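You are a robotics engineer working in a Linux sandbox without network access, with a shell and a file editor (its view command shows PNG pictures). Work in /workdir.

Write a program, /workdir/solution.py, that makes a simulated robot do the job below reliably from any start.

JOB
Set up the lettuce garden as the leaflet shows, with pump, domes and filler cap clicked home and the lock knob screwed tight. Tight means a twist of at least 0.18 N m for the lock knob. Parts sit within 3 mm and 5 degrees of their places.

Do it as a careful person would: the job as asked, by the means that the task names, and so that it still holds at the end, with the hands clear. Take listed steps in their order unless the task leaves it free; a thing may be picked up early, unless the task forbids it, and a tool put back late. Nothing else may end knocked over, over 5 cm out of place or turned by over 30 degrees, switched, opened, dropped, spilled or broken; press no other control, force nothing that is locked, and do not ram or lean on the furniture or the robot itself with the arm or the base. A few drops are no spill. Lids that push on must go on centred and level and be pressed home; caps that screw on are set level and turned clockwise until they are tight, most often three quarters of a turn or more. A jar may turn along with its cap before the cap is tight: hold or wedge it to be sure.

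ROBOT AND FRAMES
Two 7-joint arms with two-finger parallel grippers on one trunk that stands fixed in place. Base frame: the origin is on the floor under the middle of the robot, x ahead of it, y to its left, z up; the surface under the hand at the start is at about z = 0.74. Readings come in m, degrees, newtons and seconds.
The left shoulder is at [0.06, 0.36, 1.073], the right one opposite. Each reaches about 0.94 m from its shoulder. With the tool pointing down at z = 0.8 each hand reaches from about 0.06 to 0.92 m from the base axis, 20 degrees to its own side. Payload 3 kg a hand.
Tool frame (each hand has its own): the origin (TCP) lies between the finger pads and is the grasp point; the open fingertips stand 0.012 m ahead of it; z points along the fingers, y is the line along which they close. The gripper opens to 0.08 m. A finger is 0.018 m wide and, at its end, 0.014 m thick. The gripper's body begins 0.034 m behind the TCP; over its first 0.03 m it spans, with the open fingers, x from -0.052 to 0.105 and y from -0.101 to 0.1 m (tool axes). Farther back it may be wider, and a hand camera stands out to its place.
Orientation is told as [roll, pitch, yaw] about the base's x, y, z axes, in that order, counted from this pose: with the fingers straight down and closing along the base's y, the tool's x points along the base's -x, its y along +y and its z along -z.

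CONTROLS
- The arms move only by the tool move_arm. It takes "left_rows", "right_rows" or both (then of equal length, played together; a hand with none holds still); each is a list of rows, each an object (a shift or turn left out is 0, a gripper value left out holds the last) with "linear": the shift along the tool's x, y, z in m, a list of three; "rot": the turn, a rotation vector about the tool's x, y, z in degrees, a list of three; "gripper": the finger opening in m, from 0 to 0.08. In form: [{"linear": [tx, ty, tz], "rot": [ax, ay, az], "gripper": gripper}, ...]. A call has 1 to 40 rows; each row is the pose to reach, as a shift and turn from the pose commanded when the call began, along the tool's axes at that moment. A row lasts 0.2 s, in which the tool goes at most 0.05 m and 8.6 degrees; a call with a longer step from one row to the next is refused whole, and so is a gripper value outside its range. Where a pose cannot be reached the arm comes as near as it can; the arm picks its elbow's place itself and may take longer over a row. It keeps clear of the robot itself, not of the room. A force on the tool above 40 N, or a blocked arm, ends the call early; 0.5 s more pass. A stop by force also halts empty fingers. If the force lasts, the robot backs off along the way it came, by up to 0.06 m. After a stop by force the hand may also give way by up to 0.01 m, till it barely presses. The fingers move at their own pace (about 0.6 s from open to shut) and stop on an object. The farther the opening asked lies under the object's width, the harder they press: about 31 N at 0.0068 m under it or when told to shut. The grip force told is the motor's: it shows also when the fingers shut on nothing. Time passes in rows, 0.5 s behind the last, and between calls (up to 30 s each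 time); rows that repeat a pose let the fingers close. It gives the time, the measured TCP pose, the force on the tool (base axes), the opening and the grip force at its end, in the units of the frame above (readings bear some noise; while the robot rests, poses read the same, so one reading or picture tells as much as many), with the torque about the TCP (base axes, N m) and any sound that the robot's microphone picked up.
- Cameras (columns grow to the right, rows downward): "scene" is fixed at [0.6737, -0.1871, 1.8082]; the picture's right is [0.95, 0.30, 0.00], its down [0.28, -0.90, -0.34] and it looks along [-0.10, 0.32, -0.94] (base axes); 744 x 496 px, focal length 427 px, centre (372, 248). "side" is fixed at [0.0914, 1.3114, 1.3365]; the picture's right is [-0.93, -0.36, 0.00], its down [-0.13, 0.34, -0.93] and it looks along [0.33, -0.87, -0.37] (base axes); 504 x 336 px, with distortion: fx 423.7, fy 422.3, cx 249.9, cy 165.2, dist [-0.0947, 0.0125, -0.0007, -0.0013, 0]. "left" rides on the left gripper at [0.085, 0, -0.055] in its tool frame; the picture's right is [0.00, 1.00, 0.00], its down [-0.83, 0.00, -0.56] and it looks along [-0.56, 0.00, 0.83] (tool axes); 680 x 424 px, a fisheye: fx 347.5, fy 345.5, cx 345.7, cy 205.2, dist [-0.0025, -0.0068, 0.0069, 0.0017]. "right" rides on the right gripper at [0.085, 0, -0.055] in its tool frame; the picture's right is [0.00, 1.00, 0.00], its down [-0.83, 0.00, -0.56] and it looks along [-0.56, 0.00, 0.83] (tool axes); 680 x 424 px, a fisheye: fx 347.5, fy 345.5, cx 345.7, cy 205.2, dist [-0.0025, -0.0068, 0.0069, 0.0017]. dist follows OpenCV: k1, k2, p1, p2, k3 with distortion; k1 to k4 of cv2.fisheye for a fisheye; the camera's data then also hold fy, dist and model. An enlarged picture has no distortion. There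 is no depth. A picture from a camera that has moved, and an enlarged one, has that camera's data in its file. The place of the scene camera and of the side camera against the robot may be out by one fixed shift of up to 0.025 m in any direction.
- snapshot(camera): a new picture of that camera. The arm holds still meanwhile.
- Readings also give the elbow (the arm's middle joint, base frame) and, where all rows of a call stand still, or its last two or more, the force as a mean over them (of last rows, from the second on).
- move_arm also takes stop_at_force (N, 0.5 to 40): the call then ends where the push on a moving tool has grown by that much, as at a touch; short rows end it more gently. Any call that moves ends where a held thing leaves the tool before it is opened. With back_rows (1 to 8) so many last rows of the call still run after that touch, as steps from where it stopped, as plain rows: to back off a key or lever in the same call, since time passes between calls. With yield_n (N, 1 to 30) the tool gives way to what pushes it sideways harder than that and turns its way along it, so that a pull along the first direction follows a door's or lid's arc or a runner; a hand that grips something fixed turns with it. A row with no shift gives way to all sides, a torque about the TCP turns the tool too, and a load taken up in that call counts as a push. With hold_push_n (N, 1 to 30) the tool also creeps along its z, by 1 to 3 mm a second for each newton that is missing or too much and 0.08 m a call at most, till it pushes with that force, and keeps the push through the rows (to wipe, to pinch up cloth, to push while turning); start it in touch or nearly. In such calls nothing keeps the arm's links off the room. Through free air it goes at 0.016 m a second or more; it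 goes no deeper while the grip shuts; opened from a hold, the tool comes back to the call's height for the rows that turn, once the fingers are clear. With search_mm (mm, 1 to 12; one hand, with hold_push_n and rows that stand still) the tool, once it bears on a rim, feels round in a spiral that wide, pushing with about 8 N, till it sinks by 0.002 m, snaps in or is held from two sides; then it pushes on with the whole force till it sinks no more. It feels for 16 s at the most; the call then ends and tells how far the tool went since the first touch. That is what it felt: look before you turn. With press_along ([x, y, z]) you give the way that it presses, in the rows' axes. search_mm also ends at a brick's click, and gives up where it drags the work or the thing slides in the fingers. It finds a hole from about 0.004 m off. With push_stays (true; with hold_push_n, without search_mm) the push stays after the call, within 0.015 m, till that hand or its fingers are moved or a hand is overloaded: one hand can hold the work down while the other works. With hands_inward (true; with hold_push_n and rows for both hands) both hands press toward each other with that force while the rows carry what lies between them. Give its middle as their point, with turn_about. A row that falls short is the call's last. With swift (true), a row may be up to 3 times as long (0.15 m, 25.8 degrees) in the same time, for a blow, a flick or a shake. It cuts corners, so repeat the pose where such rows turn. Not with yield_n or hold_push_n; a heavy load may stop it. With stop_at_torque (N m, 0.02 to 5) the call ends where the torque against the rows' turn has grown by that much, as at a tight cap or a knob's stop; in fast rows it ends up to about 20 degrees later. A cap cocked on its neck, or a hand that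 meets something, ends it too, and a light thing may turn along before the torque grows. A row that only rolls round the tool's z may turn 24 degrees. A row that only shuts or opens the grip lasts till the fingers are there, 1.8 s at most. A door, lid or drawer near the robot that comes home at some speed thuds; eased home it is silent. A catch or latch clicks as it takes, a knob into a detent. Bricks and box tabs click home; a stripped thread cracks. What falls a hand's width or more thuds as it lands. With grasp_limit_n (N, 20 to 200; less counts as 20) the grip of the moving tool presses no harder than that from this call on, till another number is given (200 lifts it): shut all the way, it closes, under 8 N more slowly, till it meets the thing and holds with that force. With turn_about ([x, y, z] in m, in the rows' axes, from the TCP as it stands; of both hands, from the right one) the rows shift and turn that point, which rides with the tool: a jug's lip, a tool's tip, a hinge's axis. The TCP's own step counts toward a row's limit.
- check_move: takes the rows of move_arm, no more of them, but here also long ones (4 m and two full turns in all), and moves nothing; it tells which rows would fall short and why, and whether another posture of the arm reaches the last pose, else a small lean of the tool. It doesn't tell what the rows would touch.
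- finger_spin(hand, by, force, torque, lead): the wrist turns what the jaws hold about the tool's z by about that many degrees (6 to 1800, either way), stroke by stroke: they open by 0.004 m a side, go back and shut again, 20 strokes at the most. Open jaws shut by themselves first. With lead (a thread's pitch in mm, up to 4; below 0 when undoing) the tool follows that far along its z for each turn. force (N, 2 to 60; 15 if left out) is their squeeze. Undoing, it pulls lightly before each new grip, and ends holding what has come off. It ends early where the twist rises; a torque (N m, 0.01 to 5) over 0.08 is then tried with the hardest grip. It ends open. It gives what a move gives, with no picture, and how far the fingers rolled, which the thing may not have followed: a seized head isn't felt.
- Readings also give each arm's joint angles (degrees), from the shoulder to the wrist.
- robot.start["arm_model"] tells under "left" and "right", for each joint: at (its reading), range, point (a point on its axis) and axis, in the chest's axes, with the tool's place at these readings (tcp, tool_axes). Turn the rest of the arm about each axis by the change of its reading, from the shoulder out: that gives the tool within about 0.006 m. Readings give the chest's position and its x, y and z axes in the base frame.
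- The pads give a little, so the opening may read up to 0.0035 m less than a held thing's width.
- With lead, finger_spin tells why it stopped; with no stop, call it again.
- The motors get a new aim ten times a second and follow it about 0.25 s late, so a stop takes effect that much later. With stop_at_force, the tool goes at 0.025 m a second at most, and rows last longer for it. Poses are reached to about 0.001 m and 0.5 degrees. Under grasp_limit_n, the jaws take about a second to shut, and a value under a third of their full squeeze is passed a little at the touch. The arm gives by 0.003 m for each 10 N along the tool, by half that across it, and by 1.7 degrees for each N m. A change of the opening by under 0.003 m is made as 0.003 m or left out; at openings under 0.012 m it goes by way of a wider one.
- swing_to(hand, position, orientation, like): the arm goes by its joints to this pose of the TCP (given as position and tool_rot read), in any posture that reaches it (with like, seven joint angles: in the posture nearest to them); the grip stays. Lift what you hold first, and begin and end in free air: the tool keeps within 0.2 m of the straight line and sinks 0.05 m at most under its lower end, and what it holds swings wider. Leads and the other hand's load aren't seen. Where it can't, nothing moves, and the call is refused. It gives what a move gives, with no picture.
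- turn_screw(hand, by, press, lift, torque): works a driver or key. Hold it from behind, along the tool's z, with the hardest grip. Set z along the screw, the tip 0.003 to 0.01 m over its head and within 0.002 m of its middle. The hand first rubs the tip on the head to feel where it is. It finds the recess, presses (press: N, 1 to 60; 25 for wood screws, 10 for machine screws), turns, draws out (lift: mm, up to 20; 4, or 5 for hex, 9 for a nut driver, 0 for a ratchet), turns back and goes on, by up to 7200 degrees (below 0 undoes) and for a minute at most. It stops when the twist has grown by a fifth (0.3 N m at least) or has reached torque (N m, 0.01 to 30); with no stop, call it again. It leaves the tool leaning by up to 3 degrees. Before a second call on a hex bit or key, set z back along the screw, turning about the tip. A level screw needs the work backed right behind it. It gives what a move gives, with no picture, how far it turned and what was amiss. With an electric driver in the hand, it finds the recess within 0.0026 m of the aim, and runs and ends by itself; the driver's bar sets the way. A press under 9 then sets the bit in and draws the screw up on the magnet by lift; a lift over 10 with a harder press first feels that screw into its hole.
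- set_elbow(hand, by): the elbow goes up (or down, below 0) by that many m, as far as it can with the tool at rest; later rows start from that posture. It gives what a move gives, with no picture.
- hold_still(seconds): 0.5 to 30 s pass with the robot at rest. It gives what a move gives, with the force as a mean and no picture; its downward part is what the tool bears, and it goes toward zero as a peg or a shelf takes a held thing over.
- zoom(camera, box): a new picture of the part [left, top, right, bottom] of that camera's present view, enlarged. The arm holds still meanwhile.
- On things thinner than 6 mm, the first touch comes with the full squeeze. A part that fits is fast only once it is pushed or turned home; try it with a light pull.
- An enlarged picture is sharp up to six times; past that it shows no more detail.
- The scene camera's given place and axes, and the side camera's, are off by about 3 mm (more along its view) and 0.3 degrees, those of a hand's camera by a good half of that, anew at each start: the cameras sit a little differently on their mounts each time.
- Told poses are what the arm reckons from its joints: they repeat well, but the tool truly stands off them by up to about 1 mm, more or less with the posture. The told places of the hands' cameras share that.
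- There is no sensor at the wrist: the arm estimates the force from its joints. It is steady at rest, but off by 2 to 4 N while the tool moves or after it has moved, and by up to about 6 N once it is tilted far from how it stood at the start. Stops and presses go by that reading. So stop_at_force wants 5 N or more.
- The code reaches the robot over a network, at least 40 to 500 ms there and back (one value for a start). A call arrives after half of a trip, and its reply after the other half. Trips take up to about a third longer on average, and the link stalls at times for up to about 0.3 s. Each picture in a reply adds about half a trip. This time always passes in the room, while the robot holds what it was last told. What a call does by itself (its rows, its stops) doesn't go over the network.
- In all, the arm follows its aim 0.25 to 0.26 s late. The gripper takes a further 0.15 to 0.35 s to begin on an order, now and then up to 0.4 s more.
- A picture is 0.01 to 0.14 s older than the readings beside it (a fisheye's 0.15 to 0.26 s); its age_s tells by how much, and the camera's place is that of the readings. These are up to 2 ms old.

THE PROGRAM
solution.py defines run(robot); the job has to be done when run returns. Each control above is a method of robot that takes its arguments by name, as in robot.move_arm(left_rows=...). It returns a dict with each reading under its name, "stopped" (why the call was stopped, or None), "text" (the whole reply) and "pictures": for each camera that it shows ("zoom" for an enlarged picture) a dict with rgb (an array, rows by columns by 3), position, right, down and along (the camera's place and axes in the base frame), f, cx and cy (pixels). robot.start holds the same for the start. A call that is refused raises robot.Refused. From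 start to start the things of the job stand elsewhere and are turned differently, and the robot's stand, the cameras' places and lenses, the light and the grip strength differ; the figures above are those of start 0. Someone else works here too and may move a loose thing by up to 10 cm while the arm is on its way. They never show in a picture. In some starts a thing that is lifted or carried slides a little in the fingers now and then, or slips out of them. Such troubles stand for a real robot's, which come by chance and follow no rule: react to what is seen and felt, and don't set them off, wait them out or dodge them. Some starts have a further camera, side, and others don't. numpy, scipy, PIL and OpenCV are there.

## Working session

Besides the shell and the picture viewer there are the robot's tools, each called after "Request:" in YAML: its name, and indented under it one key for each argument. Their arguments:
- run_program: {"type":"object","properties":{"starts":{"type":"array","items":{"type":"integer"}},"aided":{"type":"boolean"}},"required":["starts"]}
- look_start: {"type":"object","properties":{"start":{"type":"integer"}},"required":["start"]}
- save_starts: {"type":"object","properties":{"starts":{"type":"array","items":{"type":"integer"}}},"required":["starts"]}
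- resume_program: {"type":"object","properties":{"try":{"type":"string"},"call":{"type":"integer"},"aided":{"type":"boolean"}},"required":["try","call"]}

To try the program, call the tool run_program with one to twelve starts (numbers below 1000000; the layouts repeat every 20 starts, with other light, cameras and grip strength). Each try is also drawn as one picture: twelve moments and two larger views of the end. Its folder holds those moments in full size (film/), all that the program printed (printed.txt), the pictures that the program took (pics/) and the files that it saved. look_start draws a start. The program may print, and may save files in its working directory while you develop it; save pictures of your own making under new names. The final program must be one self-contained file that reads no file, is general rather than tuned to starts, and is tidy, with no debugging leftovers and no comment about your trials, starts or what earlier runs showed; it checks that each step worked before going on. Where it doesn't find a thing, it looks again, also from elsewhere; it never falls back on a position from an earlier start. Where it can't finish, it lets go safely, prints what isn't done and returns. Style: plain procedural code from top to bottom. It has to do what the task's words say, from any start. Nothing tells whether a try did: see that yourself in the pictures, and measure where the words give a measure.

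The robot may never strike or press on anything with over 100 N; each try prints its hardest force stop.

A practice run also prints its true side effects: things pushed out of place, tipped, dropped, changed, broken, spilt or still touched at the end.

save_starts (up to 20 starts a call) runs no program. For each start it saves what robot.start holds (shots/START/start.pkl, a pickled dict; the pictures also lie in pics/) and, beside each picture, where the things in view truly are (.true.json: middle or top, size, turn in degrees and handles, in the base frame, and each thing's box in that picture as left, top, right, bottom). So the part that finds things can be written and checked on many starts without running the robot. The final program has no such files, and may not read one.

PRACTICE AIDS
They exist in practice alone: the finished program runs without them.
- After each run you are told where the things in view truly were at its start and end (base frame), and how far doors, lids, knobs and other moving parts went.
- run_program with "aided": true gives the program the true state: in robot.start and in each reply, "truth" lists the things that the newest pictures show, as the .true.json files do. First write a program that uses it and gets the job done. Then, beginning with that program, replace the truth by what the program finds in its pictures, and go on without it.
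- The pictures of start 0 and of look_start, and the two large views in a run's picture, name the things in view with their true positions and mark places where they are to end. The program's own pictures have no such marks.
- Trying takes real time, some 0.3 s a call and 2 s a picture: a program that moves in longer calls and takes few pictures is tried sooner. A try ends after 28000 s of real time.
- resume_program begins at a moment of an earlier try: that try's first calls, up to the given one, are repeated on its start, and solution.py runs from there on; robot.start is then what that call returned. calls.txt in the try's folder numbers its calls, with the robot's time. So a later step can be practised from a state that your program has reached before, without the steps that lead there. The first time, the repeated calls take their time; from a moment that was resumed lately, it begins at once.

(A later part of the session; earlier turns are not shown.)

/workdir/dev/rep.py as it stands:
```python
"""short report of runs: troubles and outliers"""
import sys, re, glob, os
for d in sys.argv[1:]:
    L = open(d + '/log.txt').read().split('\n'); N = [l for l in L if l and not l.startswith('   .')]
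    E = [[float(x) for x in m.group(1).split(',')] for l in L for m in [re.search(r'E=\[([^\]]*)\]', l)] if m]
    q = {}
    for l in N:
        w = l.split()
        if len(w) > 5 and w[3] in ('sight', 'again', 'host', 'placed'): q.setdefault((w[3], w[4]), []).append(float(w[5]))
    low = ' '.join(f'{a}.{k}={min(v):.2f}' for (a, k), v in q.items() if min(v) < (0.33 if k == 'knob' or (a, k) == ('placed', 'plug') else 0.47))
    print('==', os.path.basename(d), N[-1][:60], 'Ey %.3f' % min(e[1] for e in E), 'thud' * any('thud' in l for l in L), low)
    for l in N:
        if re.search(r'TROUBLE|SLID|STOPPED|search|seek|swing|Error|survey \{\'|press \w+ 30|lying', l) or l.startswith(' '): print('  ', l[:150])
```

```bash
cd /workdir; python dev/rep.py runs/021*; echo; grep -n -A200 'placed hood' runs/021_start68/log.txt | cut -c1-330 | sed -e 's/ E=.*STOP/ STOP/' | head -90
```

```text
== 021_start66 #728 v153 c116 real 1.01e+03 calls 728 Ey -0.398 thud again.post=0.35 placed.post=0.34
   #91 v22 c54 TROUBLE pump the left arm was stopped: stopped in row 5 (left hand): the held thing left the tool; the commanded pose is now the measured 
   #103 v24 c55 seek pump 2 0.845 [-8.58  4.54 -0.09] err [-0.1  0.6 -0.1] yaw 0 tilt 0
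   #127 v29 c56 TROUBLE pump the left arm was stopped: stopped in row 5 (left hand): the held thing left the tool; the commanded pose is now the measured
   #139 v31 c58 seek pump 2 0.854 [-2.12  0.47 -0.07] err [-0.6  0.6 -0.1] yaw 1 tilt 0
   #559 v123 c100 entry dome STOPPED [0.07 0.1  1.62]
== 021_start68 #799 v174 c152 real 1.11e+03 calls 799 Ey -0.399  again.dome=0.38
   #143 v34 c68 entry deck STOPPED [ 0.49 -0.14  5.99]
   #144 v34 c68 search deck [-1.01  1.16  0.19]
   #218 v49 c72 hold SLID gauge 0.772 0.968 [0.32 0.44 3.11] [-0.04 -1.98  0.  ] err [2.  0.3 0.9] yaw 0 tilt 0
   #484 v108 c102 hold SLID dome 0.627 0.764 [-0.4   0.67  1.44] [ 0.2   0.54 -0.  ] err -
   #647 v139 c118 entry knob STOPPED [-0.75  0.46  6.59]
   #648 v139 c118 TROUBLE knob the knob did not go in
   #661 v142 c119 entry knob STOPPED [-0.55  0.65  4.41]
   #670 v142 c119 TROUBLE knob the knob did not come tight
   #735 v158 c129 survey {'knob': 1} base:0.67 deck:0.91 hood:0.96 post:0.63 cap:0.79 gauge:0.74 pump:0.79 basket:0.82 basket:0.79 basket:0.78 basket:0.7
   #765 v166 c138 survey {'knob': 1} base:0.67 deck:0.91 hood:0.96 post:0.63 cap:0.79 gauge:0.74 pump:0.79 basket:0.82 basket:0.79 basket:0.78 basket:0.7
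   #795 v174 c152 survey {'knob': 1} base:0.67 deck:0.91 hood:0.96 post:0.63 cap:0.79 gauge:0.74 pump:0.79 basket:0.82 basket:0.79 basket:0.78 basket:0.7
== 021_start70 #657 v139 c116 real 922 calls 657 Ey -0.399  again.basket=0.32
   #143 v34 c66 entry deck STOPPED [0.16 0.01 5.04]
   #144 v34 c66 search deck [-7.54  1.21 -1.86]
   #611 v131 c110 hold SLID hood 0.245 0.942 [0.84 0.42 4.81] [0.2  0.88 0.01] err [-0.5  0.6  2.2] yaw 0 tilt 1
== 021_start71 #656 v139 c103 real 895 calls 656 Ey -0.399  
   #535 v117 c91 entry dome STOPPED [ 0.53 -0.19  2.63]
== 021_start72 #720 v150 c119 real 1.04e+03 calls 720 Ey -0.397  again.gauge=0.27 again.post=0.31
   #209 v48 c68 TROUBLE gauge the gauge is not where it was
   #221 v50 c69 seek gauge 2 0.627 [-0.53 -0.07  1.11] err [-0.7 -0.  -0. ] yaw 0 tilt 0
   #556 v121 c102 entry dome STOPPED [ 0.35 -0.66  2.86]
   #592 v127 c104 TROUBLE post the post is not where it was
   #604 v129 c105 seek post 2 0.653 [-0.13  0.1  -0.42] err [-0.  -0.1 -0. ] yaw 0 tilt 0
== 021_start78 #664 v139 c107 real 952 calls 664 Ey -0.396  
   #102 v25 c52 entry pump STOPPED [0.01 0.1  8.78]
   #103 v25 c52 search pump [-1.29  2.1   0.58]
   #144 v34 c56 entry deck STOPPED [0.04 0.25 1.23]
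   #514 v113 c92 entry dome STOPPED [0.07 0.17 1.92]
   #541 v117 c93 entry dome STOPPED [-0.06 -0.04  1.91]
   #565 v121 c95 entry dome STOPPED [-0.2   0.18  1.92]

529:#625 v134 c116 placed hood 0.897 [ 0.85 -0.43 -0.18] 3.32 False err [-2.8 -1.2  6.9] yaw 1 tilt 3
530-#625 v134 c116 way knob hand=right yaw=0 lean=0 turn=270 effort=27.3
531-   .626 t=940.1 swing_to {'hand': 'right', 'position': [0.6746797313390334, -0.3730485268962017, 1.0454], 'like': [-1.2069728019305923, 12.708446403970164, 0.0, 105.7606255119156, 0.0, 61.53092808411424, -1.2069728108843047], 'orientation': [-2.5324295293880162e-05, -1.4796127814616769e-05, 8.953719543569605e-09]} p=[0.675, 
532-   .627 t=942.4 move_arm {'right_rows': 8} p=[0.6749, -0.3721, 0.8342] r=[0.0, 0.1, 0.0] F=[0.2, 0.6, 0.3] M=[-0.14, -0.17, -0.07] w=0.0799 g=0.1 STOP=None | 
533-#629 v135 c116 sight knob 0.479 0.479 [ 2.88 -0.79  1.42] err -
534-   .630 t=945.1 move_arm {'right_rows': 4} p=[0.6779, -0.374, 0.8088] r=[0.0, 0.1, 0.0] F=[-0.5, 0.3, -0.4] M=[-0.01, -0.21, 0.13] w=0.0439 g=0.0 STOP=None | 
535-   .631 t=947.5 move_arm {'right_rows': 9, 'stop_at_force': 8} p=[0.6773, -0.3737, 0.7751] r=[-0.3, -0.3, 0.0] F=[1.9, 0.8, -1.0] M=[-0.16, 0.11, 0.01] w=0.0439 g=0.1 STOP=None | 
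536-#633 v136 c116 again knob 0.492 [ 1.84 -0.38 -2.41] err -
537-   .634 t=950.9 move_arm {'right_rows': 7, 'stop_at_force': 6} p=[0.6791, -0.3739, 0.7675] r=[0.4, -0.1, 0.0] F=[-0.1, 1.1, -0.4] M=[-0.1, -0.13, -0.02] w=0.0439 g=0.0 STOP=None | 
538-   .635 t=952.3 move_arm {'right_rows': 1, 'grasp_limit_n': 30} p=[0.6792, -0.3738, 0.7677] r=[0.4, -0.1, 0.0] F=[0.0, 1.0, -0.4] M=[-0.09, -0.13, 0.0] w=0.0289 g=27.9 STOP=None | 
539-#635 v136 c116 gripped knob 0.0289 [-0.3  -0.36  0.49]
540-   .636 t=953.7 move_arm {'right_rows': 4} p=[0.6791, -0.3742, 0.7792] r=[0.4, -0.1, 0.0] F=[-0.1, 0.3, 0.1] M=[-0.09, 0.01, -0.08] w=0.0289 g=28.2 STOP=None | 
541-   .637 t=956.2 move_arm {'right_rows': 9} p=[0.6801, -0.3744, 1.045] r=[0.4, 0.0, 0.0] F=[2.2, 0.3, -0.9] M=[-0.09, 0.31, -0.05] w=0.0286 g=27.4 STOP=None | 
542-   .638 t=959.0 swing_to {'hand': 'right', 'position': [0.5301204581542915, 0.053908493704790665, 1.0446235911211876], 'like': [41.374592720450835, 14.756190102168723, 0.0, 102.99010284781397, 0.0, 62.253707050017304, 44.732570101156014], 'orientation': [0.0, 0.0, -3.357977380705165]} p=[0.5304, 0.0529, 1.0441] r=[0.0, 0.0, 
543-#640 v137 c117 hold kept knob 0.348 0.434 [ 0.41 -0.26 -0.11] [-1.62  3.34  0.  ] err -
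544-#644 v139 c118 host hood 0.824 0.824 0.824 [1.81 1.33 0.29] 4.43 err [-0.1 -0.3  7.3] yaw 1 tilt 3
545-   .645 t=964.8 move_arm {'right_rows': 1} p=[0.5336, 0.0551, 1.0359] r=[-1.5, -3.3, -3.1] F=[1.0, 0.6, 0.1] M=[-0.17, -0.15, -0.07] w=0.0286 g=27.8 STOP=None | 
546-   .646 t=967.4 move_arm {'right_rows': 6, 'stop_at_force': 8} p=[0.532, 0.0573, 1.0227] r=[-1.7, -3.4, -3.0] F=[0.6, 0.4, 0.2] M=[-0.01, -0.13, 0.01] w=0.0286 g=27.7 STOP=None | 
547-   .647 t=969.2 move_arm {'right_rows': 8, 'stop_at_force': 6} p=[0.5321, 0.056, 1.0212] r=[-1.7, -3.4, -3.5] F=[1.2, 0.7, 1.5] M=[0.21, 0.04, -0.04] w=0.0286 g=27.4 STOP=stopped in row 6 (right hand): the force on the tool changed by as much as was asked; the command
548-#647 v139 c118 entry knob STOPPED [-0.75  0.46  6.59]
549-   .648 t=971.4 move_arm {'right_rows': 8, 'hold_push_n': 5} p=[0.5322, 0.0569, 1.0212] r=[-1.6, -3.5, -3.5] F=[0.7, 0.5, 4.7] M=[0.19, 0.05, -0.03] w=0.0286 g=27.7 STOP=None | 
550-#648 v139 c118 press knob 5 [-0.65  1.36  6.59] 
551-#648 v139 c118 TROUBLE knob the knob did not go in
552-   .649 t=972.2 move_arm {'left_rows': 1} p=[0.3803, 0.4194, 1.13] r=[0.0, 0.0, 0.3] F=[-0.5, 0.4, -1.3] M=[-0.01, -0.12, 0.01] w=0.0799 g=0.0 STOP=None | 
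553-   .650 t=975.8 move_arm {'right_rows': 11, 'stop_at_force': 20} p=[0.532, 0.0563, 1.0886] r=[-1.6, -3.4, -3.5] F=[0.6, 1.1, -1.0] M=[0.01, -0.12, -0.11] w=0.0286 g=27.4 STOP=None | 
554-   .651 t=976.7 swing_to {'hand': 'right', 'position': [0.5328494629487553, 0.055538778182314515, 1.0886], 'like': [42.48021142935995, 12.785834689017413, 0.0, 99.24353465895969, 0.0, 67.9706306520229, 45.71802007069643], 'orientation': [-1.6258885794237339, -3.3382130527748455, -3.2378086413364713]} p=[0.5329, 0.0557, 1.088
555-   .652 t=978.1 move_arm {'right_rows': 4} p=[0.5328, 0.0558, 1.0458] r=[-1.6, -3.4, -3.0] F=[-0.4, 0.0, -0.4] M=[0.06, -0.12, -0.01] w=0.0286 g=28.3 STOP=None | 
556-#654 v140 c118 hold kept knob 0.405 0.439 [-1.18 -0.13  1.15] [-0.18  0.79  0.  ] err -
557-#658 v142 c119 host hood 0.878 0.878 0.878 [ 0.44 -0.89  0.3 ] 3.99 err [ 0.3 -0.2  7.3] yaw 1 tilt 3
558-   .659 t=984.0 move_arm {'right_rows': 1} p=[0.5318, 0.0545, 1.0369] r=[-1.8, -3.9, -3.0] F=[0.6, 0.9, -0.1] M=[-0.01, 0.11, -0.13] w=0.0286 g=27.3 STOP=None | 
559-   .660 t=985.8 move_arm {'right_rows': 6, 'stop_at_force': 8} p=[0.5318, 0.0551, 1.023] r=[-2.1, -4.3, -3.5] F=[1.5, -1.0, -0.5] M=[0.04, 0.03, 0.1] w=0.0286 g=27.4 STOP=None | 
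560-   .661 t=988.2 move_arm {'right_rows': 7, 'stop_at_force': 6} p=[0.5313, 0.0556, 1.0201] r=[-1.7, -4.1, -3.1] F=[-0.1, -0.1, -0.2] M=[0.11, 0.13, 0.09] w=0.0286 g=27.6 STOP=stopped in row 7 (right hand): the force on the tool changed by as much as was asked; the comma
561-#661 v142 c119 entry knob STOPPED [-0.55  0.65  4.41]
562-   .662 t=990.4 move_arm {'right_rows': 8, 'hold_push_n': 5} p=[0.5312, 0.0554, 1.0166] r=[-1.5, -3.9, -3.1] F=[-0.5, 1.2, 1.2] M=[0.24, 0.28, -0.01] w=0.0289 g=28.2 STOP=None | 
563-#662 v142 c119 press knob 5 [-0.65  0.45  0.91] 
564-   .663 t=1055.5 finger_spin {'hand': 'right', 'by': 1440, 'force': 20, 'torque': 0.3, 'lead': 1.0} p=[0.5292, 0.0552, 1.0158] r=[1.5, -4.0, -53.3] F=[-0.7, 0.1, -0.2] M=[-0.17, -0.24, -0.07] w=0.0449 g=0.1 STOP=None | fingers rolled: 950.0 / strokes: 6
565-#663 v142 c119 spin 950 [0.5292, 0.0552, 1.0158] None
566-   .664 t=1122.3 finger_spin {'hand': 'right', 'by': 1440, 'force': 20, 'torque': 0.3, 'lead': 1.0} p=[0.5293, 0.0547, 1.015] r=[1.6, -4.2, -53.5] F=[-1.6, 2.0, 0.9] M=[-0.25, -0.27, -0.04] w=0.0449 g=0.1 STOP=None | fingers rolled: 900.0 / strokes: 6
567-#664 v142 c119 spin 1.85e+03 [0.5293, 0.0547, 1.015] None
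568-   .665 t=1160.4 finger_spin {'hand': 'right', 'by': 1440, 'force': 20, 'torque': 0.3, 'lead': 1.0} p=[0.5276, 0.0546, 1.0155] r=[-2.7, -3.8, 1.1] F=[1.6, 0.5, -0.9] M=[0.03, 0.02, -0.07] w=0.0449 g=0.0 STOP=the twist at the wrist rose to the torque asked for | fing
569-#665 v142 c119 spin 2.18e+03 [0.5276, 0.0546, 1.0155] the twist at the wrist rose to the torque asked for
570-   .666 t=1175.8 finger_spin {'hand': 'right', 'by': 1440, 'force': 20, 'torque': 0.3, 'lead': 1.0} p=[0.5285, 0.0542, 1.0163] r=[1.1, -4.7, -46.7] F=[-1.1, 0.5, -0.1] M=[0.0, -0.13, 0.05] w=0.0445 g=0.0 STOP=the twist at the wrist rose to the torque asked for | finge
571-#666 v142 c119 spin 2.21e+03 [0.5285, 0.0542, 1.0163] the twist at the wrist rose to the torque asked for
572-   .667 t=1200.2 finger_spin {'hand': 'right', 'by': 1440, 'force': 20, 'torque': 0.3, 'lead': 1.0} p=[0.5282, 0.0525, 1.017] r=[-3.7, 2.7, 87.9] F=[0.1, 0.8, -0.1] M=[-0.18, 0.14, -0.09] w=0.0449 g=0.0 STOP=the twist at the wrist rose to the torque asked for | fi
573-#667 v142 c119 spin 2.25e+03 [0.5282, 0.0525, 1.017] the twist at the wrist rose to the torque asked for
574-   .668 t=1263.1 finger_spin {'hand': 'right', 'by': 1440, 'force': 20, 'torque': 0.3, 'lead': 1.0} p=[0.5295, 0.0529, 1.0196] r=[1.0, -4.9, -51.1] F=[0.1, 0.2, -1.2] M=[0.04, 0.06, -0.06] w=0.0445 g=0.1 STOP=None | fingers rolled: 860.0 / strokes: 6
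575-#668 v142 c119 spin 3.11e+03 [0.5295, 0.0529, 1.0196] None
576-   .669 t=1292.5 finger_spin {'hand': 'right', 'by': 1440, 'force': 20, 'torque': 0.3, 'lead': 1.0} p=[0.5263, 0.0544, 1.0241] r=[-3.6, 3.4, 99.0] F=[-0.5, -0.5, 0.8] M=[0.01, -0.15, 0.09] w=0.0 g=29.0 STOP=the grip shut on nothing | fingers rolled: 86.0 / strokes: 2
577-#669 v142 c119 spin 3.19e+03 [0.5263, 0.0544, 1.0241] the grip shut on nothing
578-   .670 t=1294.6 finger_spin {'hand': 'right', 'by': 1440, 'force': 20, 'torque': 0.3, 'lead': 1.0} p=[0.5263, 0.0544, 1.0241] r=[-3.6, 3.4, 99.0] F=[-0.5, -0.5, 0.7] M=[0.01, -0.14, 0.11] w=0.0 g=29.2 STOP=the jaws are shut, and hold nothing | fingers rolled: 0.0 / 
579-#670 v142 c119 spin 3.19e+03 [0.5263, 0.0544, 1.0241] the jaws are shut, and hold nothing
580-#670 v142 c119 TROUBLE knob the knob did not come tight
581-   .671 t=1295.4 move_arm {'left_rows': 1} p=[0.3803, 0.4194, 1.13] r=[0.0, 0.0, 0.3] F=[-0.8, 0.2, -0.5] M=[-0.07, -0.09, 0.13] w=0.0799 g=0.0 STOP=None | 
582-   .672 t=1296.6 move_arm {'right_rows': 1} p=[0.5263, 0.0544, 1.0241] r=[-3.6, 3.4, 99.0] F=[-0.6, -0.5, 0.5] M=[0.01, -0.14, 0.1] w=0.0139 g=0.2 STOP=None | 
583-   .673 t=1300.2 move_arm {'right_rows': 11, 'stop_at_force': 20} p=[0.5261, 0.0538, 1.0942] r=[-3.6, 3.4, 99.0] F=[-0.8, 1.3, -0.8] M=[-0.15, -0.3, -0.17] w=0.0139 g=0.0 STOP=None | 
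584-   .674 t=1301.1 move_arm {'right_rows': 1} p=[0.5264, 0.0537, 1.1296] r=[-3.6, 3.4, 99.0] F=[0.1, 0.0, -1.4] M=[-0.12, -0.17, 0.1] w=0.0139 g=0.1 STOP=None | 
585-   .675 t=1303.5 swing_to {'hand': 'right', 'position': [0.38, -0.38, 1.13], 'like': [-3.559608285273471, -43.87980503492997, 0.0, 149.01144014055532, 0.0, 74.86836489437466, -3.559608285273471], 'orientation': [0.0, 0.0, 0.0]} p=[0.3799, -0.3801, 1.1299] r=[0.1, 0.0, -0.1] F=[1.1, -0.4, 1.2] M=[0.09, 0.03, 0.07] w=0.0139 g=
586-   .676 t=1304.8 move_arm {'right_rows': 1} p=[0.3802, -0.3797, 1.1301] r=[-0.1, 0.1, 0.1] F=[1.4, -0.6, 1.6] M=[0.05, 0.06, 0.06] w=0.0799 g=0.0 STOP=None | 
587-   .677 t=1307.3 swing_to {'hand': 'left', 'position': [0.5374940536604785, 0.052407165012699396, 1.13], 'like': [30.240298486936634, 9.216575572920902, 0.0, 98.85081958755435, 0.0, 71.93260483952476, 30.240298486936634], 'orientation': [0.0, 14.000000000000007, 0.0]} p=[0.5375, 0.0521, 1.1303] r=[0.3, 14.0, 0.1] F=[0.8, -0.
588-   .678 t=1308.9 move_arm {'left_rows': 5} p=[0.5377, 0.0524, 1.0229] r=[-0.2, 14.0, -0.1] F=[0.7, 0.1, 0.5] M=[0.16, -0.09, 0.04] w=0.0799 g=0.0 STOP=None | 
589-   .681 t=1312.0 swing_to {'hand': 'left', 'position': [0.4570131388240329, 0.09330565288343745, 1.0232], 'like': [34.04037072897074, -11.469165566847536, 0.0, 139.1492630702288, 0.0, 52.319902496618724, 4.040370728970743], 'orientation': [-3.1805546814635168e-15, -4.999999999999981, -30.0]} p=[0.4566, 0.0931, 1.0233] r=[0.1
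590-   .682 t=1312.8 move_arm {'left_rows': 1} p=[0.4573, 0.094, 1.0114] r=[0.1, -4.9, -30.0] F=[-0.3, -1.1, 2.0] M=[0.19, -0.08, 0.1] w=0.0799 g=0.0 STOP=None | 
591-   .685 t=1316.4 move_arm {'left_rows': 1} p=[0.4569, 0.0941, 1.0211] r=[0.1, -4.9, -30.0] F=[-0.5, -0.4, 0.3] M=[-0.09, -0.06, 0.05] w=0.0799 g=0.1 STOP=None | 
592-   .686 t=1318.6 swing_to {'hand': 'left', 'position': [0.4982678945305961, 0.035327121454497845, 1.0213185284906146], 'like': [34.813496631342815, 3.9329408105214156, 0.0, 121.41335325364409, 0.0, 54.65370593583451, 64.81349663134279], 'orientation': [-3.1805546814635168e-15, 4.999999999999995, 29.99999999999997]} p=[0.4983
593-   .689 t=1322.2 move_arm {'left_rows': 1} p=[0.4979, 0.0355, 1.0418] r=[0.0, 4.9, 30.2] F=[-0.6, 0.4, 0.0] M=[-0.05, -0.08, -0.02] w=0.0799 g=0.1 STOP=None | 
594-   .690 t=1325.2 swing_to {'hand': 'left', 'position': [0.5411146674859059, 0.01596663095706389, 1.0414], 'like': [39.09134971003779, 19.859725427668508, 0.0, 97.93744904010451, 0.0, 62.202825532226996, -30.90865028996221], 'orientation': [-6.3611093629270335e-15, 20.000000000000004, -70.0]} p=[0.5415, 0.0158, 1.0412] r=[0.0
595-   .691 t=1326.1 move_arm {'left_rows': 1} p=[0.5404, 0.0161, 1.0213] r=[0.1, 20.0, -69.9] F=[-1.5, 0.8, 0.4] M=[-0.07, 0.02, -0.14] w=0.0799 g=0.1 STOP=None | 
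596-   .694 t=1331.3 move_arm {'left_rows': 6} p=[0.5413, 0.0163, 1.1797] r=[0.1, 19.9, -69.9] F=[-0.7, 1.8, -1.3] M=[-0.07, 0.13, 0.07] w=0.0799 g=0.1 STOP=None | 
597-   .695 t=1334.1 swing_to {'hand': 'left', 'position': [0.48270595810781625, 0.44, 1.1790659423310257], 'like': [-9.617854700160862, -14.755970027512632, 0.0, 119.71342956296317, 0.0, 75.04254046454948, -9.61785470016087], 'orientation': [0.0, 14.000000000000007, 0.0]} p=[0.4818, 0.4402, 1.1795] r=[-0.3, 13.8, -0.1] F=[1.2, 
598-   .698 t=1337.8 swing_to {'hand': 'left', 'position': [0.6927059581078162, 0.44, 1.1794], 'like': [-6.6919768688919765, 25.613255433130576, 0.0, 68.00375324561472, 0.0, 86.38299132125472, -6.6919768688919765], 'orientation': [0.0, 14.000000000000007, 0.0]} p=[0.693, 0.4399, 1.1799] r=[-0.1, 14.0, 0.0] F=[1.1, 0.5, 0.4] M=[-
599-   .701 t=1340.4 swing_to {'hand': 'left', 'position': [0.6888748500610188, 0.1711500483180129, 1.1795], 'like': [15.538195293793981, 30.520046771954476, 0.0, 60.275956017691634, 0.0, 89.20399721035389, 15.538195293793981], 'orientation': [0.0, 14.000000000000007, 0.0]} p=[0.6887, 0.1703, 1.18] r=[0.2, 13.9, -0.1] F=[0.7, 0.
600-   .704 t=1344.2 swing_to {'hand': 'left', 'position': [0.48270595810781625, 0.17, 1.1799], 'like': [21.887720492958163, -9.50724075788726, 0.0, 114.1548050070779, 0.0, 75.35243575080938, 21.887720492958163], 'orientation': [0.0, 14.000000000000007, 0.0]} p=[0.4826, 0.1706, 1.1799] r=[0.1, 14.0, 0.0] F=[1.1, -0.4, 0.7] M=[0.
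601-   .707 t=1347.8 swing_to {'hand': 'left', 'position': [0.4856168991124805, 0.44, 1.1799], 'like': [-11.61868526993953, -29.330747799130933, 0.0, 132.16153991490754, 0.0, 77.1692078842234, -11.61868526993953], 'orientation': [0.0, -10.000000000000002, 0.0]} p=[0.4858, 0.4403, 1.1803] r=[-0.2, -10.0, 0.1] F=[-2.1, -1.5, 0.2] 
602-   .708 t=1349.2 move_arm {'left_rows': 4} p=[0.4853, 0.4401, 1.1338] r=[0.3, -10.0, 0.0] F=[-0.6, -0.7, -0.4] M=[0.11, 0.15, 0.04] w=0.0799 g=0.1 STOP=None | 
603-   .711 t=1352.9 swing_to {'hand': 'left', 'position': [0.4856168991124805, 0.17, 1.1340725766776374], 'like': [25.987306494794872, -22.164294770575026, 0.0, 132.8632010434616, 0.0, 69.30109372711343, 25.987306494794886], 'orientation': [0.0, -10.000000000000002, 0.0]} p=[0.4855, 0.1691, 1.1339] r=[0.0, -10.1, -0.1] F=[-1.6,
604-   .714 t=1356.3 swing_to {'hand': 'left', 'position': [0.38, 0.42, 1.1341], 'like': [-10.6402003110522, -42.89767354561545, 0.0, 147.82425314460593, 0.0, 75.07342040100953, -10.640200311052185], 'orientation': [0.0, 0.0, 0.0]} p=[0.38, 0.4203, 1.134] r=[-0.2, 0.1, 0.2] F=[-1.7, 0.2, 0.5] M=[0.06, -0.12, 0.15] w=0.0799 g=0.0
605-   .715 t=1357.1 move_arm {'left_rows': 1} p=[0.3801, 0.42, 1.1303] r=[0.4, 0.0, -0.3] F=[-1.1, 0.6, 1.1] M=[0.14, -0.21, 0.12] w=0.0799 g=0.0 STOP=None | 
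606-   .716 t=1358.5 move_arm {'right_rows': 4} p=[0.3796, -0.38, 1.1793] r=[-0.1, 0.1, 0.1] F=[-0.2, -0.2, -0.3] M=[-0.1, -0.11, -0.07] w=0.0799 g=0.2 STOP=None | 
607-   .717 t=1360.3 swing_to {'hand': 'right', 'position': [0.48270595810781625, -0.33, 1.1790659423310257], 'like': [3.6436145283191332, -15.770866042989255, 0.0, 120.71854298561392, 0.0, 75.05232305737535, 3.643614528319126], 'orientation': [0.0, 14.000000000000007, 0.0]} p=[0.483, -0.3296, 1.1789] r=[-0.2, 14.1, -0.1] F=[-0.
608-   .720 t=1363.9 swing_to {'hand': 'right', 'position': [0.6927059581078162, -0.33, 1.1790659423310257], 'like': [2.524575436832538, 24.5603915046836, 0.0, 69.67061611871279, 0.0, 85.76899237660362, 2.5245754368325453], 'orientation': [0.0, 14.000000000000007, 0.0]} p=[0.6933, -0.3295, 1.1793] r=[-0.2, 14.1, -0.2] F=[-1.6, -
609-   .723 t=1367.3 swing_to {'hand': 'right', 'position': [0.6634458518135594, -0.09295554628909213, 1.1795], 'like': [22.236610966353688, 30.933918755720356, 0.0, 59.61241917735635, 0.0, 89.45366206692331, 22.236610966353688], 'orientation': [0.0, 14.000000000000007, 0.0]} p=[0.6635, -0.0935, 1.1796] r=[-0.2, 14.0, -0.1] F=[1
610-   .726 t=1371.6 swing_to {'hand': 'right', 'position': [0.48270595810781625, -0.08, 1.1795], 'like': [30.649868370988138, -2.4357883213864966, 0.0, 106.2595696107537, 0.0, 76.17621871063281, 30.649868370988138], 'orientation': [0.0, 14.000000000000007, 0.0]} p=[0.4827, -0.0807, 1.1794] r=[0.1, 14.0, 0.0] F=[-0.6, -0.7, 2.1]
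611-   .729 t=1374.7 swing_to {'hand': 'right', 'position': [0.4856168991124805, -0.33, 1.1794], 'like': [4.4181424248631505, -30.60504727570897, 0.0, 133.22797093175234, 0.0, 77.37707634395666, 4.418142424863158], 'orientation': [0.0, -10.000000000000002, 0.0]} p=[0.4856, -0.3299, 1.1796] r=[0.1, -10.0, 0.0] F=[0.9, 1.4, -0.7] 
612-   .730 t=1376.1 move_arm {'right_rows': 4} p=[0.4855, -0.3303, 1.1334] r=[0.0, -9.9, 0.0] F=[0.5, 0.4, -0.4] M=[-0.13, -0.16, 0.06] w=0.0799 g=0.0 STOP=None | 
613-   .733 t=1379.7 swing_to {'hand': 'right', 'position': [0.4856168991124805, -0.08, 1.1340725766776374], 'like': [35.71593423356088, -13.921616636329901, 0.0, 125.03666121258438, 0.0, 68.88495542374554, 35.71593423356088], 'orientation': [0.0, -10.000000000000002, 0.0]} p=[0.4857, -0.0812, 1.1341] r=[0.1, -10.1, 0.1] F=[1.7,
614-#735 v158 c129 survey {'knob': 1} base:0.67 deck:0.91 hood:0.96 post:0.63 cap:0.79 gauge:0.74 pump:0.79 basket:0.82 basket:0.79 basket:0.78 basket:0.78 plug:0.79 plug:0.77 plug:0.73 plug:0.71 dome:0.76 dome:0.75 dome:0.65 dome:0.48
615-   .736 t=1387.0 swing_to {'hand': 'right', 'position': [0.38, -0.38, 1.1341], 'like': [-3.559608285273471, -43.920124433092624, 0.0, 148.43660874342595, 0.0, 75.48351568966669, -3.559608285273471], 'orientation': [0.0, 0.0, 0.0]} p=[0.3807, -0.3804, 1.1342] r=[0.0, -0.1, -0.1] F=[0.4, 0.9, 1.3] M=[-0.28, -0.04, -0.18] w=0.0
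616-   .737 t=1387.8 move_arm {'right_rows': 1} p=[0.3793, -0.3796, 1.1305] r=[0.1, -0.1, -0.1] F=[0.0, 0.1, 2.0] M=[-0.13, -0.08, -0.22] w=0.0799 g=0.0 STOP=None | 
617-   .738 t=1389.3 move_arm {'left_rows': 4} p=[0.3797, 0.4198, 1.1716] r=[0.4, -0.1, -0.3] F=[-1.0, 0.0, 0.6] M=[0.11, -0.15, 0.08] w=0.0799 g=0.0 STOP=None | 
618-   .739 t=1390.9 swing_to {'hand': 'left', 'position': [0.4257243185622874, 0.48288308467230634, 1.1709549278009839], 'like': [-16.6424112718614, -29.269509995602405, 0.0, 133.0744096639791, 0.0, 76.19510033162331, -46.64241127186139], 'orientation': [3.1805546814635168e-15, 4.999999999999995, -30.0]} p=[0.4256, 0.483, 1.171
```

```bash
cd /workdir; grep -v '^   \.' runs/021_start70/log.txt | grep -E 'host|guide|pinned|entry|slide|spin|press (deck|post|hood|knob)|placed (deck|post|hood)' | cut -c1-170
```

```text
#79 v20 c61 pinned base 0.767 [-1.93  2.22 -0.85] err [-0.6 -0.1 -0.8] yaw 0 tilt 0
#99 v25 c62 host base 0.554 0.554 0.554 [ 0.05  0.08 -0.49] 0.147 err [-0.5  0.  -0.5] yaw 0 tilt 0
#102 v25 c62 entry pump  [-0.04 -0.25  4.1 ]
#118 v28 c64 pinned base 0.745 [-0.05 -0.2  -0.95] err [-1.6 -0.2 -1. ] yaw 0 tilt 0
#135 v32 c65 host base 0.54 0.54 0.554 [ 0.41  0.59 -0.2 ] 0.0075 err [-1.2  0.4 -0.2] yaw 0 tilt 0
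#140 v34 c66 host base 0.694 0.694 0.645 [ 0.19 -0.53 -0.18] 0.011 err [-1.  -0.1 -0.2] yaw 0 tilt 0
#143 v34 c66 entry deck STOPPED [0.16 0.01 5.04]
#145 v34 c66 press deck 8 [-1.    0.3  -2.36] 
#151 v36 c67 placed deck 0.835 [-0.94  0.45 -0.64] 0.0603 False err [-0.6 -0.7 -0.2] yaw -3 tilt 0
#193 v46 c70 host deck 0.902 0.902 0.902 [-0.32  0.32  0.53] 0.0784 err [-1.2  0.2  0.5] yaw 0 tilt 0
#196 v46 c70 entry cap  [0.7349, 0.1605, 1.266]
#221 v51 c71 host deck 0.91 0.91 0.909 [ 1.47 -0.62 -0.34] 0.203 err [-0.8 -0.4 -0.3] yaw 1 tilt 0
#224 v51 c71 entry gauge  [ 0.37  0.2  48.54]
#225 v51 c71 slide gauge  [-0.23 -0.3   0.84]
#251 v58 c75 host deck 0.868 0.868 0.868 [-1.34  0.59  0.07] 0.0665 err [-1.1  0.1  0.1] yaw 1 tilt 0
#254 v58 c75 entry basket  [ 0.12  0.28 33.68]
#255 v58 c75 slide basket  [-0.38  0.38  0.88]
#282 v65 c79 host deck 0.78 0.78 0.78 [ 0.07 -0.6   0.49] 0.0594 err [-1.  -0.4  0.5] yaw 1 tilt 0
#285 v65 c79 entry basket  [-0.09 -0.35 34.19]
#286 v65 c79 slide basket  [-0.59  0.05  0.99]
#313 v72 c83 host deck 0.951 0.951 0.951 [-0.98  0.6   0.15] 0.00969 err [-2.   0.2  0.2] yaw 1 tilt 0
#316 v72 c83 entry basket  [ 0.11 -0.27 33.81]
#317 v72 c83 slide basket  [ 0.11 -0.17  0.51]
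#344 v79 c86 host deck 0.885 0.885 0.885 [ 0.23 -0.77  0.52] 0.0383 err [-1.8 -0.6  0.5] yaw 0 tilt 0
#347 v79 c86 entry basket  [ 0.04  0.33 33.67]
#348 v79 c86 slide basket  [ 0.04 -0.27  0.47]
#372 v85 c90 host basket 0.807 0.807 0.807 [ 1.1   0.23 -0.63] 0.0172 err [-1.1 -0.7 -0.6] yaw 0 tilt 0
#375 v85 c90 entry plug  [-0.2   0.42 45.47]
#376 v85 c90 slide plug  [ 0.5  -0.48  6.07]
#399 v91 c93 host basket 0.851 0.851 0.851 [-0.34 -0.33 -0.59] 0.0166 err [-0.4 -0.4 -0.6] yaw 0 tilt 0
#402 v91 c93 entry plug  [ 0.16 -0.13 45.12]
#403 v91 c93 slide plug  [-0.04 -0.03  5.62]
#427 v97 c95 host basket 0.785 0.785 0.785 [-0.56  0.01 -0.47] 0.0138 err [-1.2  0.  -0.5] yaw 0 tilt 0
#430 v97 c95 entry plug  [ 0.27  0.3  43.86]
#431 v97 c95 slide plug  [-0.13 -0.6   6.76]
#455 v103 c97 host basket 0.852 0.852 0.852 [-0.38 -0.49 -0.74] 0.0217 err [-0.6  0.1 -0.7] yaw 0 tilt 0
#458 v103 c97 entry plug  [-0.56  0.02 44.83]
#459 v103 c97 slide plug  [-0.36  0.32  5.43]
#486 v109 c101 host basket 0.845 0.845 0.846 [ 2.15  1.56 -0.03] 0.00585 err [-0.2  0.1 -0. ] yaw 0 tilt 0
#489 v109 c101 entry dome  [ 0.33 -0.06  1.82]
#510 v113 c103 host basket 0.852 0.852 0.852 [ 0.03 -0.14  0.17] 0.00511 err [-0.1  0.5  0.2] yaw 0 tilt 0
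#513 v113 c103 entry dome  [0.56 0.04 3.02]
#534 v117 c104 host basket 0.851 0.851 0.851 [-0.55  0.29  0.34] 0.017 err [0.  0.2 0.3] yaw 0 tilt 0
#537 v117 c104 entry dome  [0.62 0.36 1.51]
#558 v121 c105 host basket 0.857 0.857 0.854 [-0.57 -1.24  0.38] 0.0127 err [-0.5 -0.4  0.4] yaw 0 tilt 0
#561 v121 c105 entry dome  [0.6  0.38 1.33]
#584 v126 c106 guide deck 0.814 [1.87 1.5  0.57] err [-0.   0.8  0.6] yaw 0 tilt 0
#584 v126 c107 host base 0.733 0.733 0.73 [-0.89 -0.39  0.06] 0.00182 err [ 0.2 -0.1  0.1] yaw 0 tilt 0
#587 v126 c107 entry post  [ 0.33  0.08 53.99]
#588 v126 c107 slide post  [0.5314, -0.0154, 1.0866]
#589 v126 c107 press post 10 [ 0.33 -0.02 -0.01] 
#595 v128 c109 placed post 0.752 [-0.1  -0.47  0.13] 0.104 False err [0.1 1.1 0.1] yaw 0 tilt 0
#613 v132 c110 host post 0.871 0.871 0.871 [-0.09 -0.25  0.  ] 0.13 err [0.  0.8 0. ] yaw 0 tilt 0
#616 v132 c110 entry hood  [-0.31 -0.12 24.21]
#617 v132 c110 slide hood  [ 0.69 -0.62  1.61]
#618 v132 c110 press hood 8 [-0.41  0.18 -1.79] 
#624 v134 c114 placed hood 0.876 [-1.08 -0.02  1.61] 3.45 False err [1.5 0.8 6. ] yaw 0 tilt 3
#643 v139 c116 host hood 0.759 0.759 0.759 [ 0.28 -0.07  1.32] 3.15 err [0.7 0.7 7.3] yaw 0 tilt 3
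#646 v139 c116 entry knob  [-0.75 -0.35  0.28]
#647 v139 c116 press knob 5 [-0.35 -0.15  0.28] 
#648 v139 c116 spin 980 [0.7148, -0.0198, 1.0156] None
#649 v139 c116 spin 1.88e+03 [0.7147, -0.019, 1.013] None
#650 v139 c116 spin 2.2e+03 [0.7152, -0.02, 1.0126] the twist at the wrist rose to the torque asked for
#651 v139 c116 spin 2.2e+03 [0.7157, -0.0205, 1.0126] the twist at the wrist rose to the torque asked for
```

```bash
cd /workdir; for d in runs/018* runs/020* runs/021*; do echo "== $d"; grep -v '^   \.' $d/log.txt | awk '/gripped deck/{f=1} f&&/hold|host|entry|search|press/{print} /placed deck/{if(f){print; exit}}' | tail -n +3 | cut -d' ' -f3- | cut -c1-130; done; sed -n '/^   \.14[1-6] /p' runs/021_start70/log.txt | sed -e 's/ E=.*STOP/ STOP/' | cut -c1-420
```

```text
== runs/018_start60
entry deck  [ 0.12 -0.3   0.58]
press deck 8 [ 0.32 -0.4   0.08] 
placed deck 0.789 [ 0.76 -0.06  0.45] 0.0963 err [-0.2 -0.1  0.4] yaw -1 tilt 0
== runs/018_start66
entry deck STOPPED [-0.14  0.04  3.3 ]
press deck 8 [0.66 0.04 3.2 ] 
placed deck 0.28 [-0.55  1.13  1.38] 0.205 err [ 0.3  0.1 -0.3] yaw 0 tilt 3
== runs/020_start61
c59 hold kept deck 0.929 0.931 [ 0.06  0.02 -0.08] [-0.02  0.06 -0.02] err [ 0.2 -0.5  0.5] yaw 1 tilt 0
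c59 host base 0.807 [ 0.22 -1.55 -0.1 ] 0.0113 err [ 0.3 -0.3 -0.1] yaw -0 tilt 0
c59 entry deck  [ 0.18 -0.09  0.81]
c59 press deck 8 [ 0.38 -0.29  0.41] 
c60 placed deck 0.913 [ 0.18 -0.06  0.54] 0.273 [0.91 0.41] err [-0.4 -0.3 -0.1] yaw -0 tilt 0
== runs/020_start62
c53 hold kept deck 0.923 0.923 [ 0.02 -0.01  0.03] [ 0.02 -0.    0.01] err [0.3 0.6 0.8] yaw -0 tilt 0
c54 host base 0.764 [ 0.33 -0.47 -0.01] 0.00856 err [-0.1  0.4 -0. ] yaw 0 tilt 0
c54 entry deck  [-0.26 -0.08  0.25]
c54 press deck 8 [-0.26 -0.18  0.05] 
c54 placed deck 0.887 [-0.19 -0.    0.24] 0.172 [0.89 0.31] err [ 0.1  0.3 -0. ] yaw 0 tilt 0
== runs/020_start63
c56 hold kept deck 0.923 0.923 [ 0.06  0.04 -0.03] [ 0.04 -0.02 -0.03] err [ 0.1 -0.2  0.5] yaw 0 tilt 0
c56 host base 0.798 [-0.09 -0.45  0.01] 0.056 err [0.1 0.  0. ] yaw 0 tilt 0
c56 entry deck  [ 0.08 -0.05  0.62]
c56 press deck 8 [ 0.68 -0.65 -0.18] 
c57 placed deck 0.837 [ 0.38 -0.53 -0.08] 0.273 [0.84 0.66] err [-0.2  1.   0. ] yaw 0 tilt 0
== runs/020_start64
c59 hold kept deck 0.903 0.903 [ 0.01 -0.03  0.03] [-0.   -0.03 -0.01] err [-0.4  0.6  0.4] yaw -0 tilt 0
c59 host base 0.752 [-0.33  0.02 -0.16] 0.0094 err [ 0.   0.1 -0.2] yaw 0 tilt 0
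c59 entry deck  [-0.15 -0.05  0.35]
c59 press deck 8 [ 0.35 -0.45  0.05] 
c60 placed deck 0.759 [ 0.67 -0.44  0.35] 0.152 [0.76 0.34] err [-0.1  0.9 -0.2] yaw 0 tilt 0
== runs/020_start66
c53 hold kept deck 0.917 0.919 [0.03 0.06 0.04] [ 0.03 -0.07  0.04] err [ 0.3  1.  -0.2] yaw -0 tilt 0
c54 host base 0.61 [-0.18 -0.46 -0.4 ] 0.0321 err [ 0.5  0.9 -0.4] yaw 0 tilt 0
c54 entry deck  [-0.21 -0.13  0.65]
c54 press deck 8 [ 0.89 -0.13 -0.25] 
c54 placed deck 0.884 [ 0.57 -0.01 -0.1 ] 0.265 [0.88 0.35] err [-0.2  0.8 -0.4] yaw 0 tilt 0
== runs/020_start78
c52 hold kept deck 0.907 0.907 [-0.02 -0.05  0.06] [-0.02 -0.03  0.01] err [ 0.3 -1.7  1.5] yaw -0 tilt 0
c53 host base 0.753 [-0.45 -0.41  0.21] 0.0296 err [-0.2 -1.   0.2] yaw -0 tilt 0
c53 entry deck  [0.4888, -0.0991, 0.9143]
c53 press deck 8 [ 0.29 -0.4   0.51] 
c53 placed deck 0.878 [0.3303, -0.5444, 1.0036] 0.181 [0.88 0.88] err [-0.5 -0.9  0.2] yaw -0 tilt 0
== runs/021_start66
c63 hold kept deck 0.915 0.916 [0.02 0.04 0.06] [ 0.01 -0.07  0.02] err [0.3 0.8 0.7] yaw -0 tilt 0
c64 host base 0.646 0.646 0.505 [ 0.32 -0.44 -0.33] 0.0202 err [ 0.9  0.9 -0.3] yaw 0 tilt 0
c64 entry deck  [ 0.    0.37 -0.01]
c64 press deck 8 [ 0.7  -0.33 -0.21] 
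c65 placed deck 0.902 [ 0.73 -0.21 -0.1 ] 0.164 False err [-0.9  0.8 -0.3] yaw 0 tilt 0
== runs/021_start68
c68 hold kept deck 0.89 0.89 [0.03 0.01 0.03] [ 0.01 -0.01 -0.  ] err [-0.7  0.1  1.3] yaw 0 tilt 0
c68 host base 0.757 0.757 0.757 [-0.1   0.18  0.13] 0.0516 err [ 0.2 -0.1  0.1] yaw 0 tilt 0
c68 entry deck STOPPED [ 0.49 -0.14  5.99]
c68 search deck [-1.01  1.16  0.19]
c68 press deck 8 [ 0.5  -0.4   0.09] 
c69 placed deck 0.851 [ 0.04 -0.06  0.58] 0.348 False err [0.1 0.1 0.1] yaw -1 tilt 0
== runs/021_start70
c66 hold kept deck 0.896 0.899 [ 0.02  0.   -0.  ] [ 0.01 -0.01  0.01] err [-1.2  0.1 -0.4] yaw 0 tilt 0
c66 host base 0.694 0.694 0.645 [ 0.19 -0.53 -0.18] 0.011 err [-1.  -0.1 -0.2] yaw 0 tilt 0
c66 entry deck STOPPED [0.16 0.01 5.04]
c66 search deck [-7.54  1.21 -1.86]
c66 press deck 8 [-1.    0.3  -2.36] 
c67 placed deck 0.835 [-0.94  0.45 -0.64] 0.0603 False err [-0.6 -0.7 -0.2] yaw -3 tilt 0
== runs/021_start71
c53 hold kept deck 0.929 0.93 [ 0.03  0.02 -0.03] [ 0.03 -0.01  0.01] err [ 0.2 -0.   1. ] yaw 0 tilt 0
c53 host base 0.656 0.656 0.652 [ 0.13  0.23 -0.27] 0.0028 err [ 0.2  0.  -0.3] yaw -0 tilt 0
c53 entry deck  [0.23 0.   0.84]
c53 press deck 8 [0.13 0.   0.34] 
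c54 placed deck 0.913 [-0.12 -0.01  0.36] 0.041 False err [ 0.2  0.3 -0.3] yaw -0 tilt 0
== runs/021_start72
c64 hold kept deck 0.93 0.932 [-0.02 -0.02  0.02] [ 0.   -0.03 -0.  ] err [ 0.   0.7 -0.1] yaw 0 tilt 0
c64 host base 0.818 0.818 0.821 [ 0.15  0.66 -0.29] 0.0303 err [ 0.4  0.6 -0.3] yaw 0 tilt 0
c64 entry deck  [-0.39 -0.64 -0.  ]
c64 press deck 8 [ 0.41 -0.54 -0.5 ] 
c65 placed deck 0.839 [ 0.78 -0.44 -0.16] 0.193 False err [-0.4  1.2 -0.3] yaw 0 tilt 0
== runs/021_start78
c56 hold kept deck 0.914 0.915 [-0.   -0.1   0.05] [-0.04 -0.01 -0.01] err [ 0.3 -0.9  1.7] yaw -0 tilt 0
c56 host base 0.529 0.529 0.529 [ 0.27 -0.77  0.1 ] 0.000513 err [ 1.1 -1.1  0.1] yaw -0 tilt 0
c56 entry deck STOPPED [0.04 0.25 1.23]
c56 press deck 8 [0.4411, -0.2468, 0.9309] 
c57 placed deck 0.753 [0.4936, -0.2431, 1.1183] 0.0522 False err [-0.2 -1.   0.1] yaw -0 tilt 0
   .141 t=216.4 move_arm {'left_rows': 1} p=[0.6479, -0.0198, 0.863] r=[-0.3, 0.1, 174.9] F=[-0.7, 0.6, -1.6] M=[-0.22, -0.03, 0.03] w=0.0437 g=29.6 STOP=None | 
   .142 t=218.2 move_arm {'left_rows': 6, 'stop_at_force': 8} p=[0.6487, -0.0199, 0.8503] r=[-0.3, 0.1, 174.9] F=[-1.5, 0.9, -1.0] M=[-0.23, -0.07, -0.07] w=0.0437 g=28.7 STOP=None | 
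   .143 t=220.2 move_arm {'left_rows': 8, 'stop_at_force': 6} p=[0.6485, -0.02, 0.8464] r=[-0.4, 0.0, 174.7] F=[-1.0, 0.0, -0.3] M=[-0.02, -0.16, 0.04] w=0.0437 g=29.0 STOP=stopped in row 7 (left hand): the force on the tool changed by as much as was asked; the commanded pose now lies on the row's line, as far along as the tool got | stopped in row 7 (left hand): the force on the tool changed by as much as was asked;
   .144 t=237.5 move_arm {'left_rows': 8, 'hold_push_n': 8, 'search_mm': 4} p=[0.6408, -0.0188, 0.8395] r=[-0.1, 0.2, 178.4] F=[8.7, 0.5, 4.4] M=[-0.39, -0.14, -0.03] w=0.0437 g=28.7 STOP=None | the left tool went since the first touch: [-0.0078, 0.0017, -0.0015]
   .145 t=239.7 move_arm {'left_rows': 8, 'hold_push_n': 8} p=[0.6398, -0.0185, 0.839] r=[-0.1, 0.1, 178.5] F=[3.4, 2.3, 9.4] M=[0.28, -0.13, 0.28] w=0.0437 g=29.2 STOP=None | 
   .146 t=241.6 move_arm {'left_rows': 1} p=[0.6398, -0.0183, 0.8389] r=[0.0, 0.1, 178.5] F=[-0.9, 0.7, -0.5] M=[-0.27, -0.22, -0.06] w=0.0507 g=0.1 STOP=None | 
```

```bash
cd /workdir; cat > dev/holdstat.py <<'EOF'
import re, sys, numpy as np, collections
np.set_printoptions(precision=2, suppress=True, linewidth=200)
D = collections.defaultdict(list)
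for d in sys.argv[1:]:
    for l in open(d + '/log.txt'):
        m = re.search(r'hold (kept|SLID) (\w+) ([\d.]+) ([\d.]+) \[([^\]]*)\] \[([^\]]*)\]', l)
        if m: D[m[2], m[1]].append([float(m[3]), float(m[4])] + [float(x) for g in (5, 6) for x in m[g].replace(',', ' ').split()])
for k in sorted(D):
    a = np.array(D[k])
    if k[1] == 'kept': print(k, len(a), 'mean', a.mean(0), 'sd', a[:, 2:].std(0), 'max', abs(a[:, 2:]).max(0))
    else: print(k, '\n', a)
EOF
python dev/holdstat.py runs/018* runs/020* runs/021*
```

```text
('basket', 'kept') 52 mean [ 0.86  0.86  0.02  0.07 -0.13  0.03  0.09  0.  ] sd [0.34 0.26 0.41 0.35 0.32 0.  ] max [1.01 0.6  1.55 1.49 1.15 0.  ]
('cap', 'SLID') 
 [[ 0.41  0.86 -0.15  0.    3.7   0.34  0.06  0.01]
 [ 0.41  0.86 -0.55  0.11  2.57 -0.02  1.27 -0.  ]]
('cap', 'kept') 19 mean [ 0.9   0.9  -0.06  0.03  0.11 -0.12  0.92  0.  ] sd [0.47 0.33 0.25 0.39 0.56 0.  ] max [1.13 0.73 0.69 1.21 1.57 0.  ]
('deck', 'SLID') 
 [[ 0.33  0.88 -0.73  0.48  4.59  0.15  0.52  0.06]]
('deck', 'kept') 25 mean [ 0.9   0.9   0.01 -0.02 -0.03  0.    0.05  0.03] sd [0.13 0.13 0.23 0.15 0.17 0.16] max [0.35 0.34 1.04 0.38 0.65 0.34]
('dome', 'SLID') 
 [[ 0.65  0.8  -1.87  0.04  3.86 -0.06  2.86 -0.  ]
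 [ 0.63  0.76 -0.4   0.67  1.44  0.2   0.54 -0.  ]]
('dome', 'kept') 50 mean [ 0.79  0.78  0.09  0.03 -0.11  0.02  0.27  0.  ] sd [0.4  0.33 0.3  0.24 0.31 0.  ] max [1.53 0.7  0.75 0.69 0.84 0.  ]
('gauge', 'SLID') 
 [[ 0.76  0.88  0.09  0.1  -0.1  -0.2  -1.61 -0.  ]
 [ 0.77  0.97  0.32  0.44  3.11 -0.04 -1.98  0.  ]]
('gauge', 'kept') 11 mean [ 0.83  0.89 -0.01  0.01  0.04  0.04 -0.25  0.  ] sd [0.21 0.24 0.28 0.21 0.59 0.  ] max [0.42 0.53 0.57 0.42 1.44 0.  ]
('hood', 'SLID') 
 [[0.24 0.94 0.84 0.42 4.81 0.2  0.88 0.01]]
('hood', 'kept') 11 mean [ 0.93  0.93  0.   -0.03 -0.14  0.02  0.07  0.  ] sd [0.32 0.33 0.14 0.33 0.22 0.23] max [0.65 0.64 0.41 0.83 0.39 0.53]
('knob', 'SLID') 
 [[ 0.35  0.61 -0.67 -0.04  3.09  0.29 -0.13  0.  ]]
('knob', 'kept') 15 mean [ 0.56  0.57 -0.2  -0.03  0.2  -0.17 -0.24  0.  ] sd [0.53 0.2  0.41 0.58 1.07 0.  ] max [1.18 0.47 1.15 1.62 3.34 0.  ]
('plug', 'kept') 52 mean [ 0.77  0.78  0.57  0.07 -0.14  0.04 -1.15  0.  ] sd [0.28 0.25 0.28 0.47 0.49 0.  ] max [1.12 0.57 0.76 1.46 2.01 0.  ]
('post', 'kept') 13 mean [ 0.78  0.79 -0.06 -0.02  0.06  0.03  0.01 -0.02] sd [0.17 0.36 0.16 0.23 0.07 0.06] max [0.5  0.64 0.32 0.54 0.17 0.2 ]
('pump', 'kept') 15 mean [ 0.91  0.91 -0.46  0.07  0.12  0.09  0.29 -0.09] sd [0.37 0.23 0.29 0.15 0.22 0.31] max [1.01 0.54 0.57 0.37 0.63 0.96]
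```

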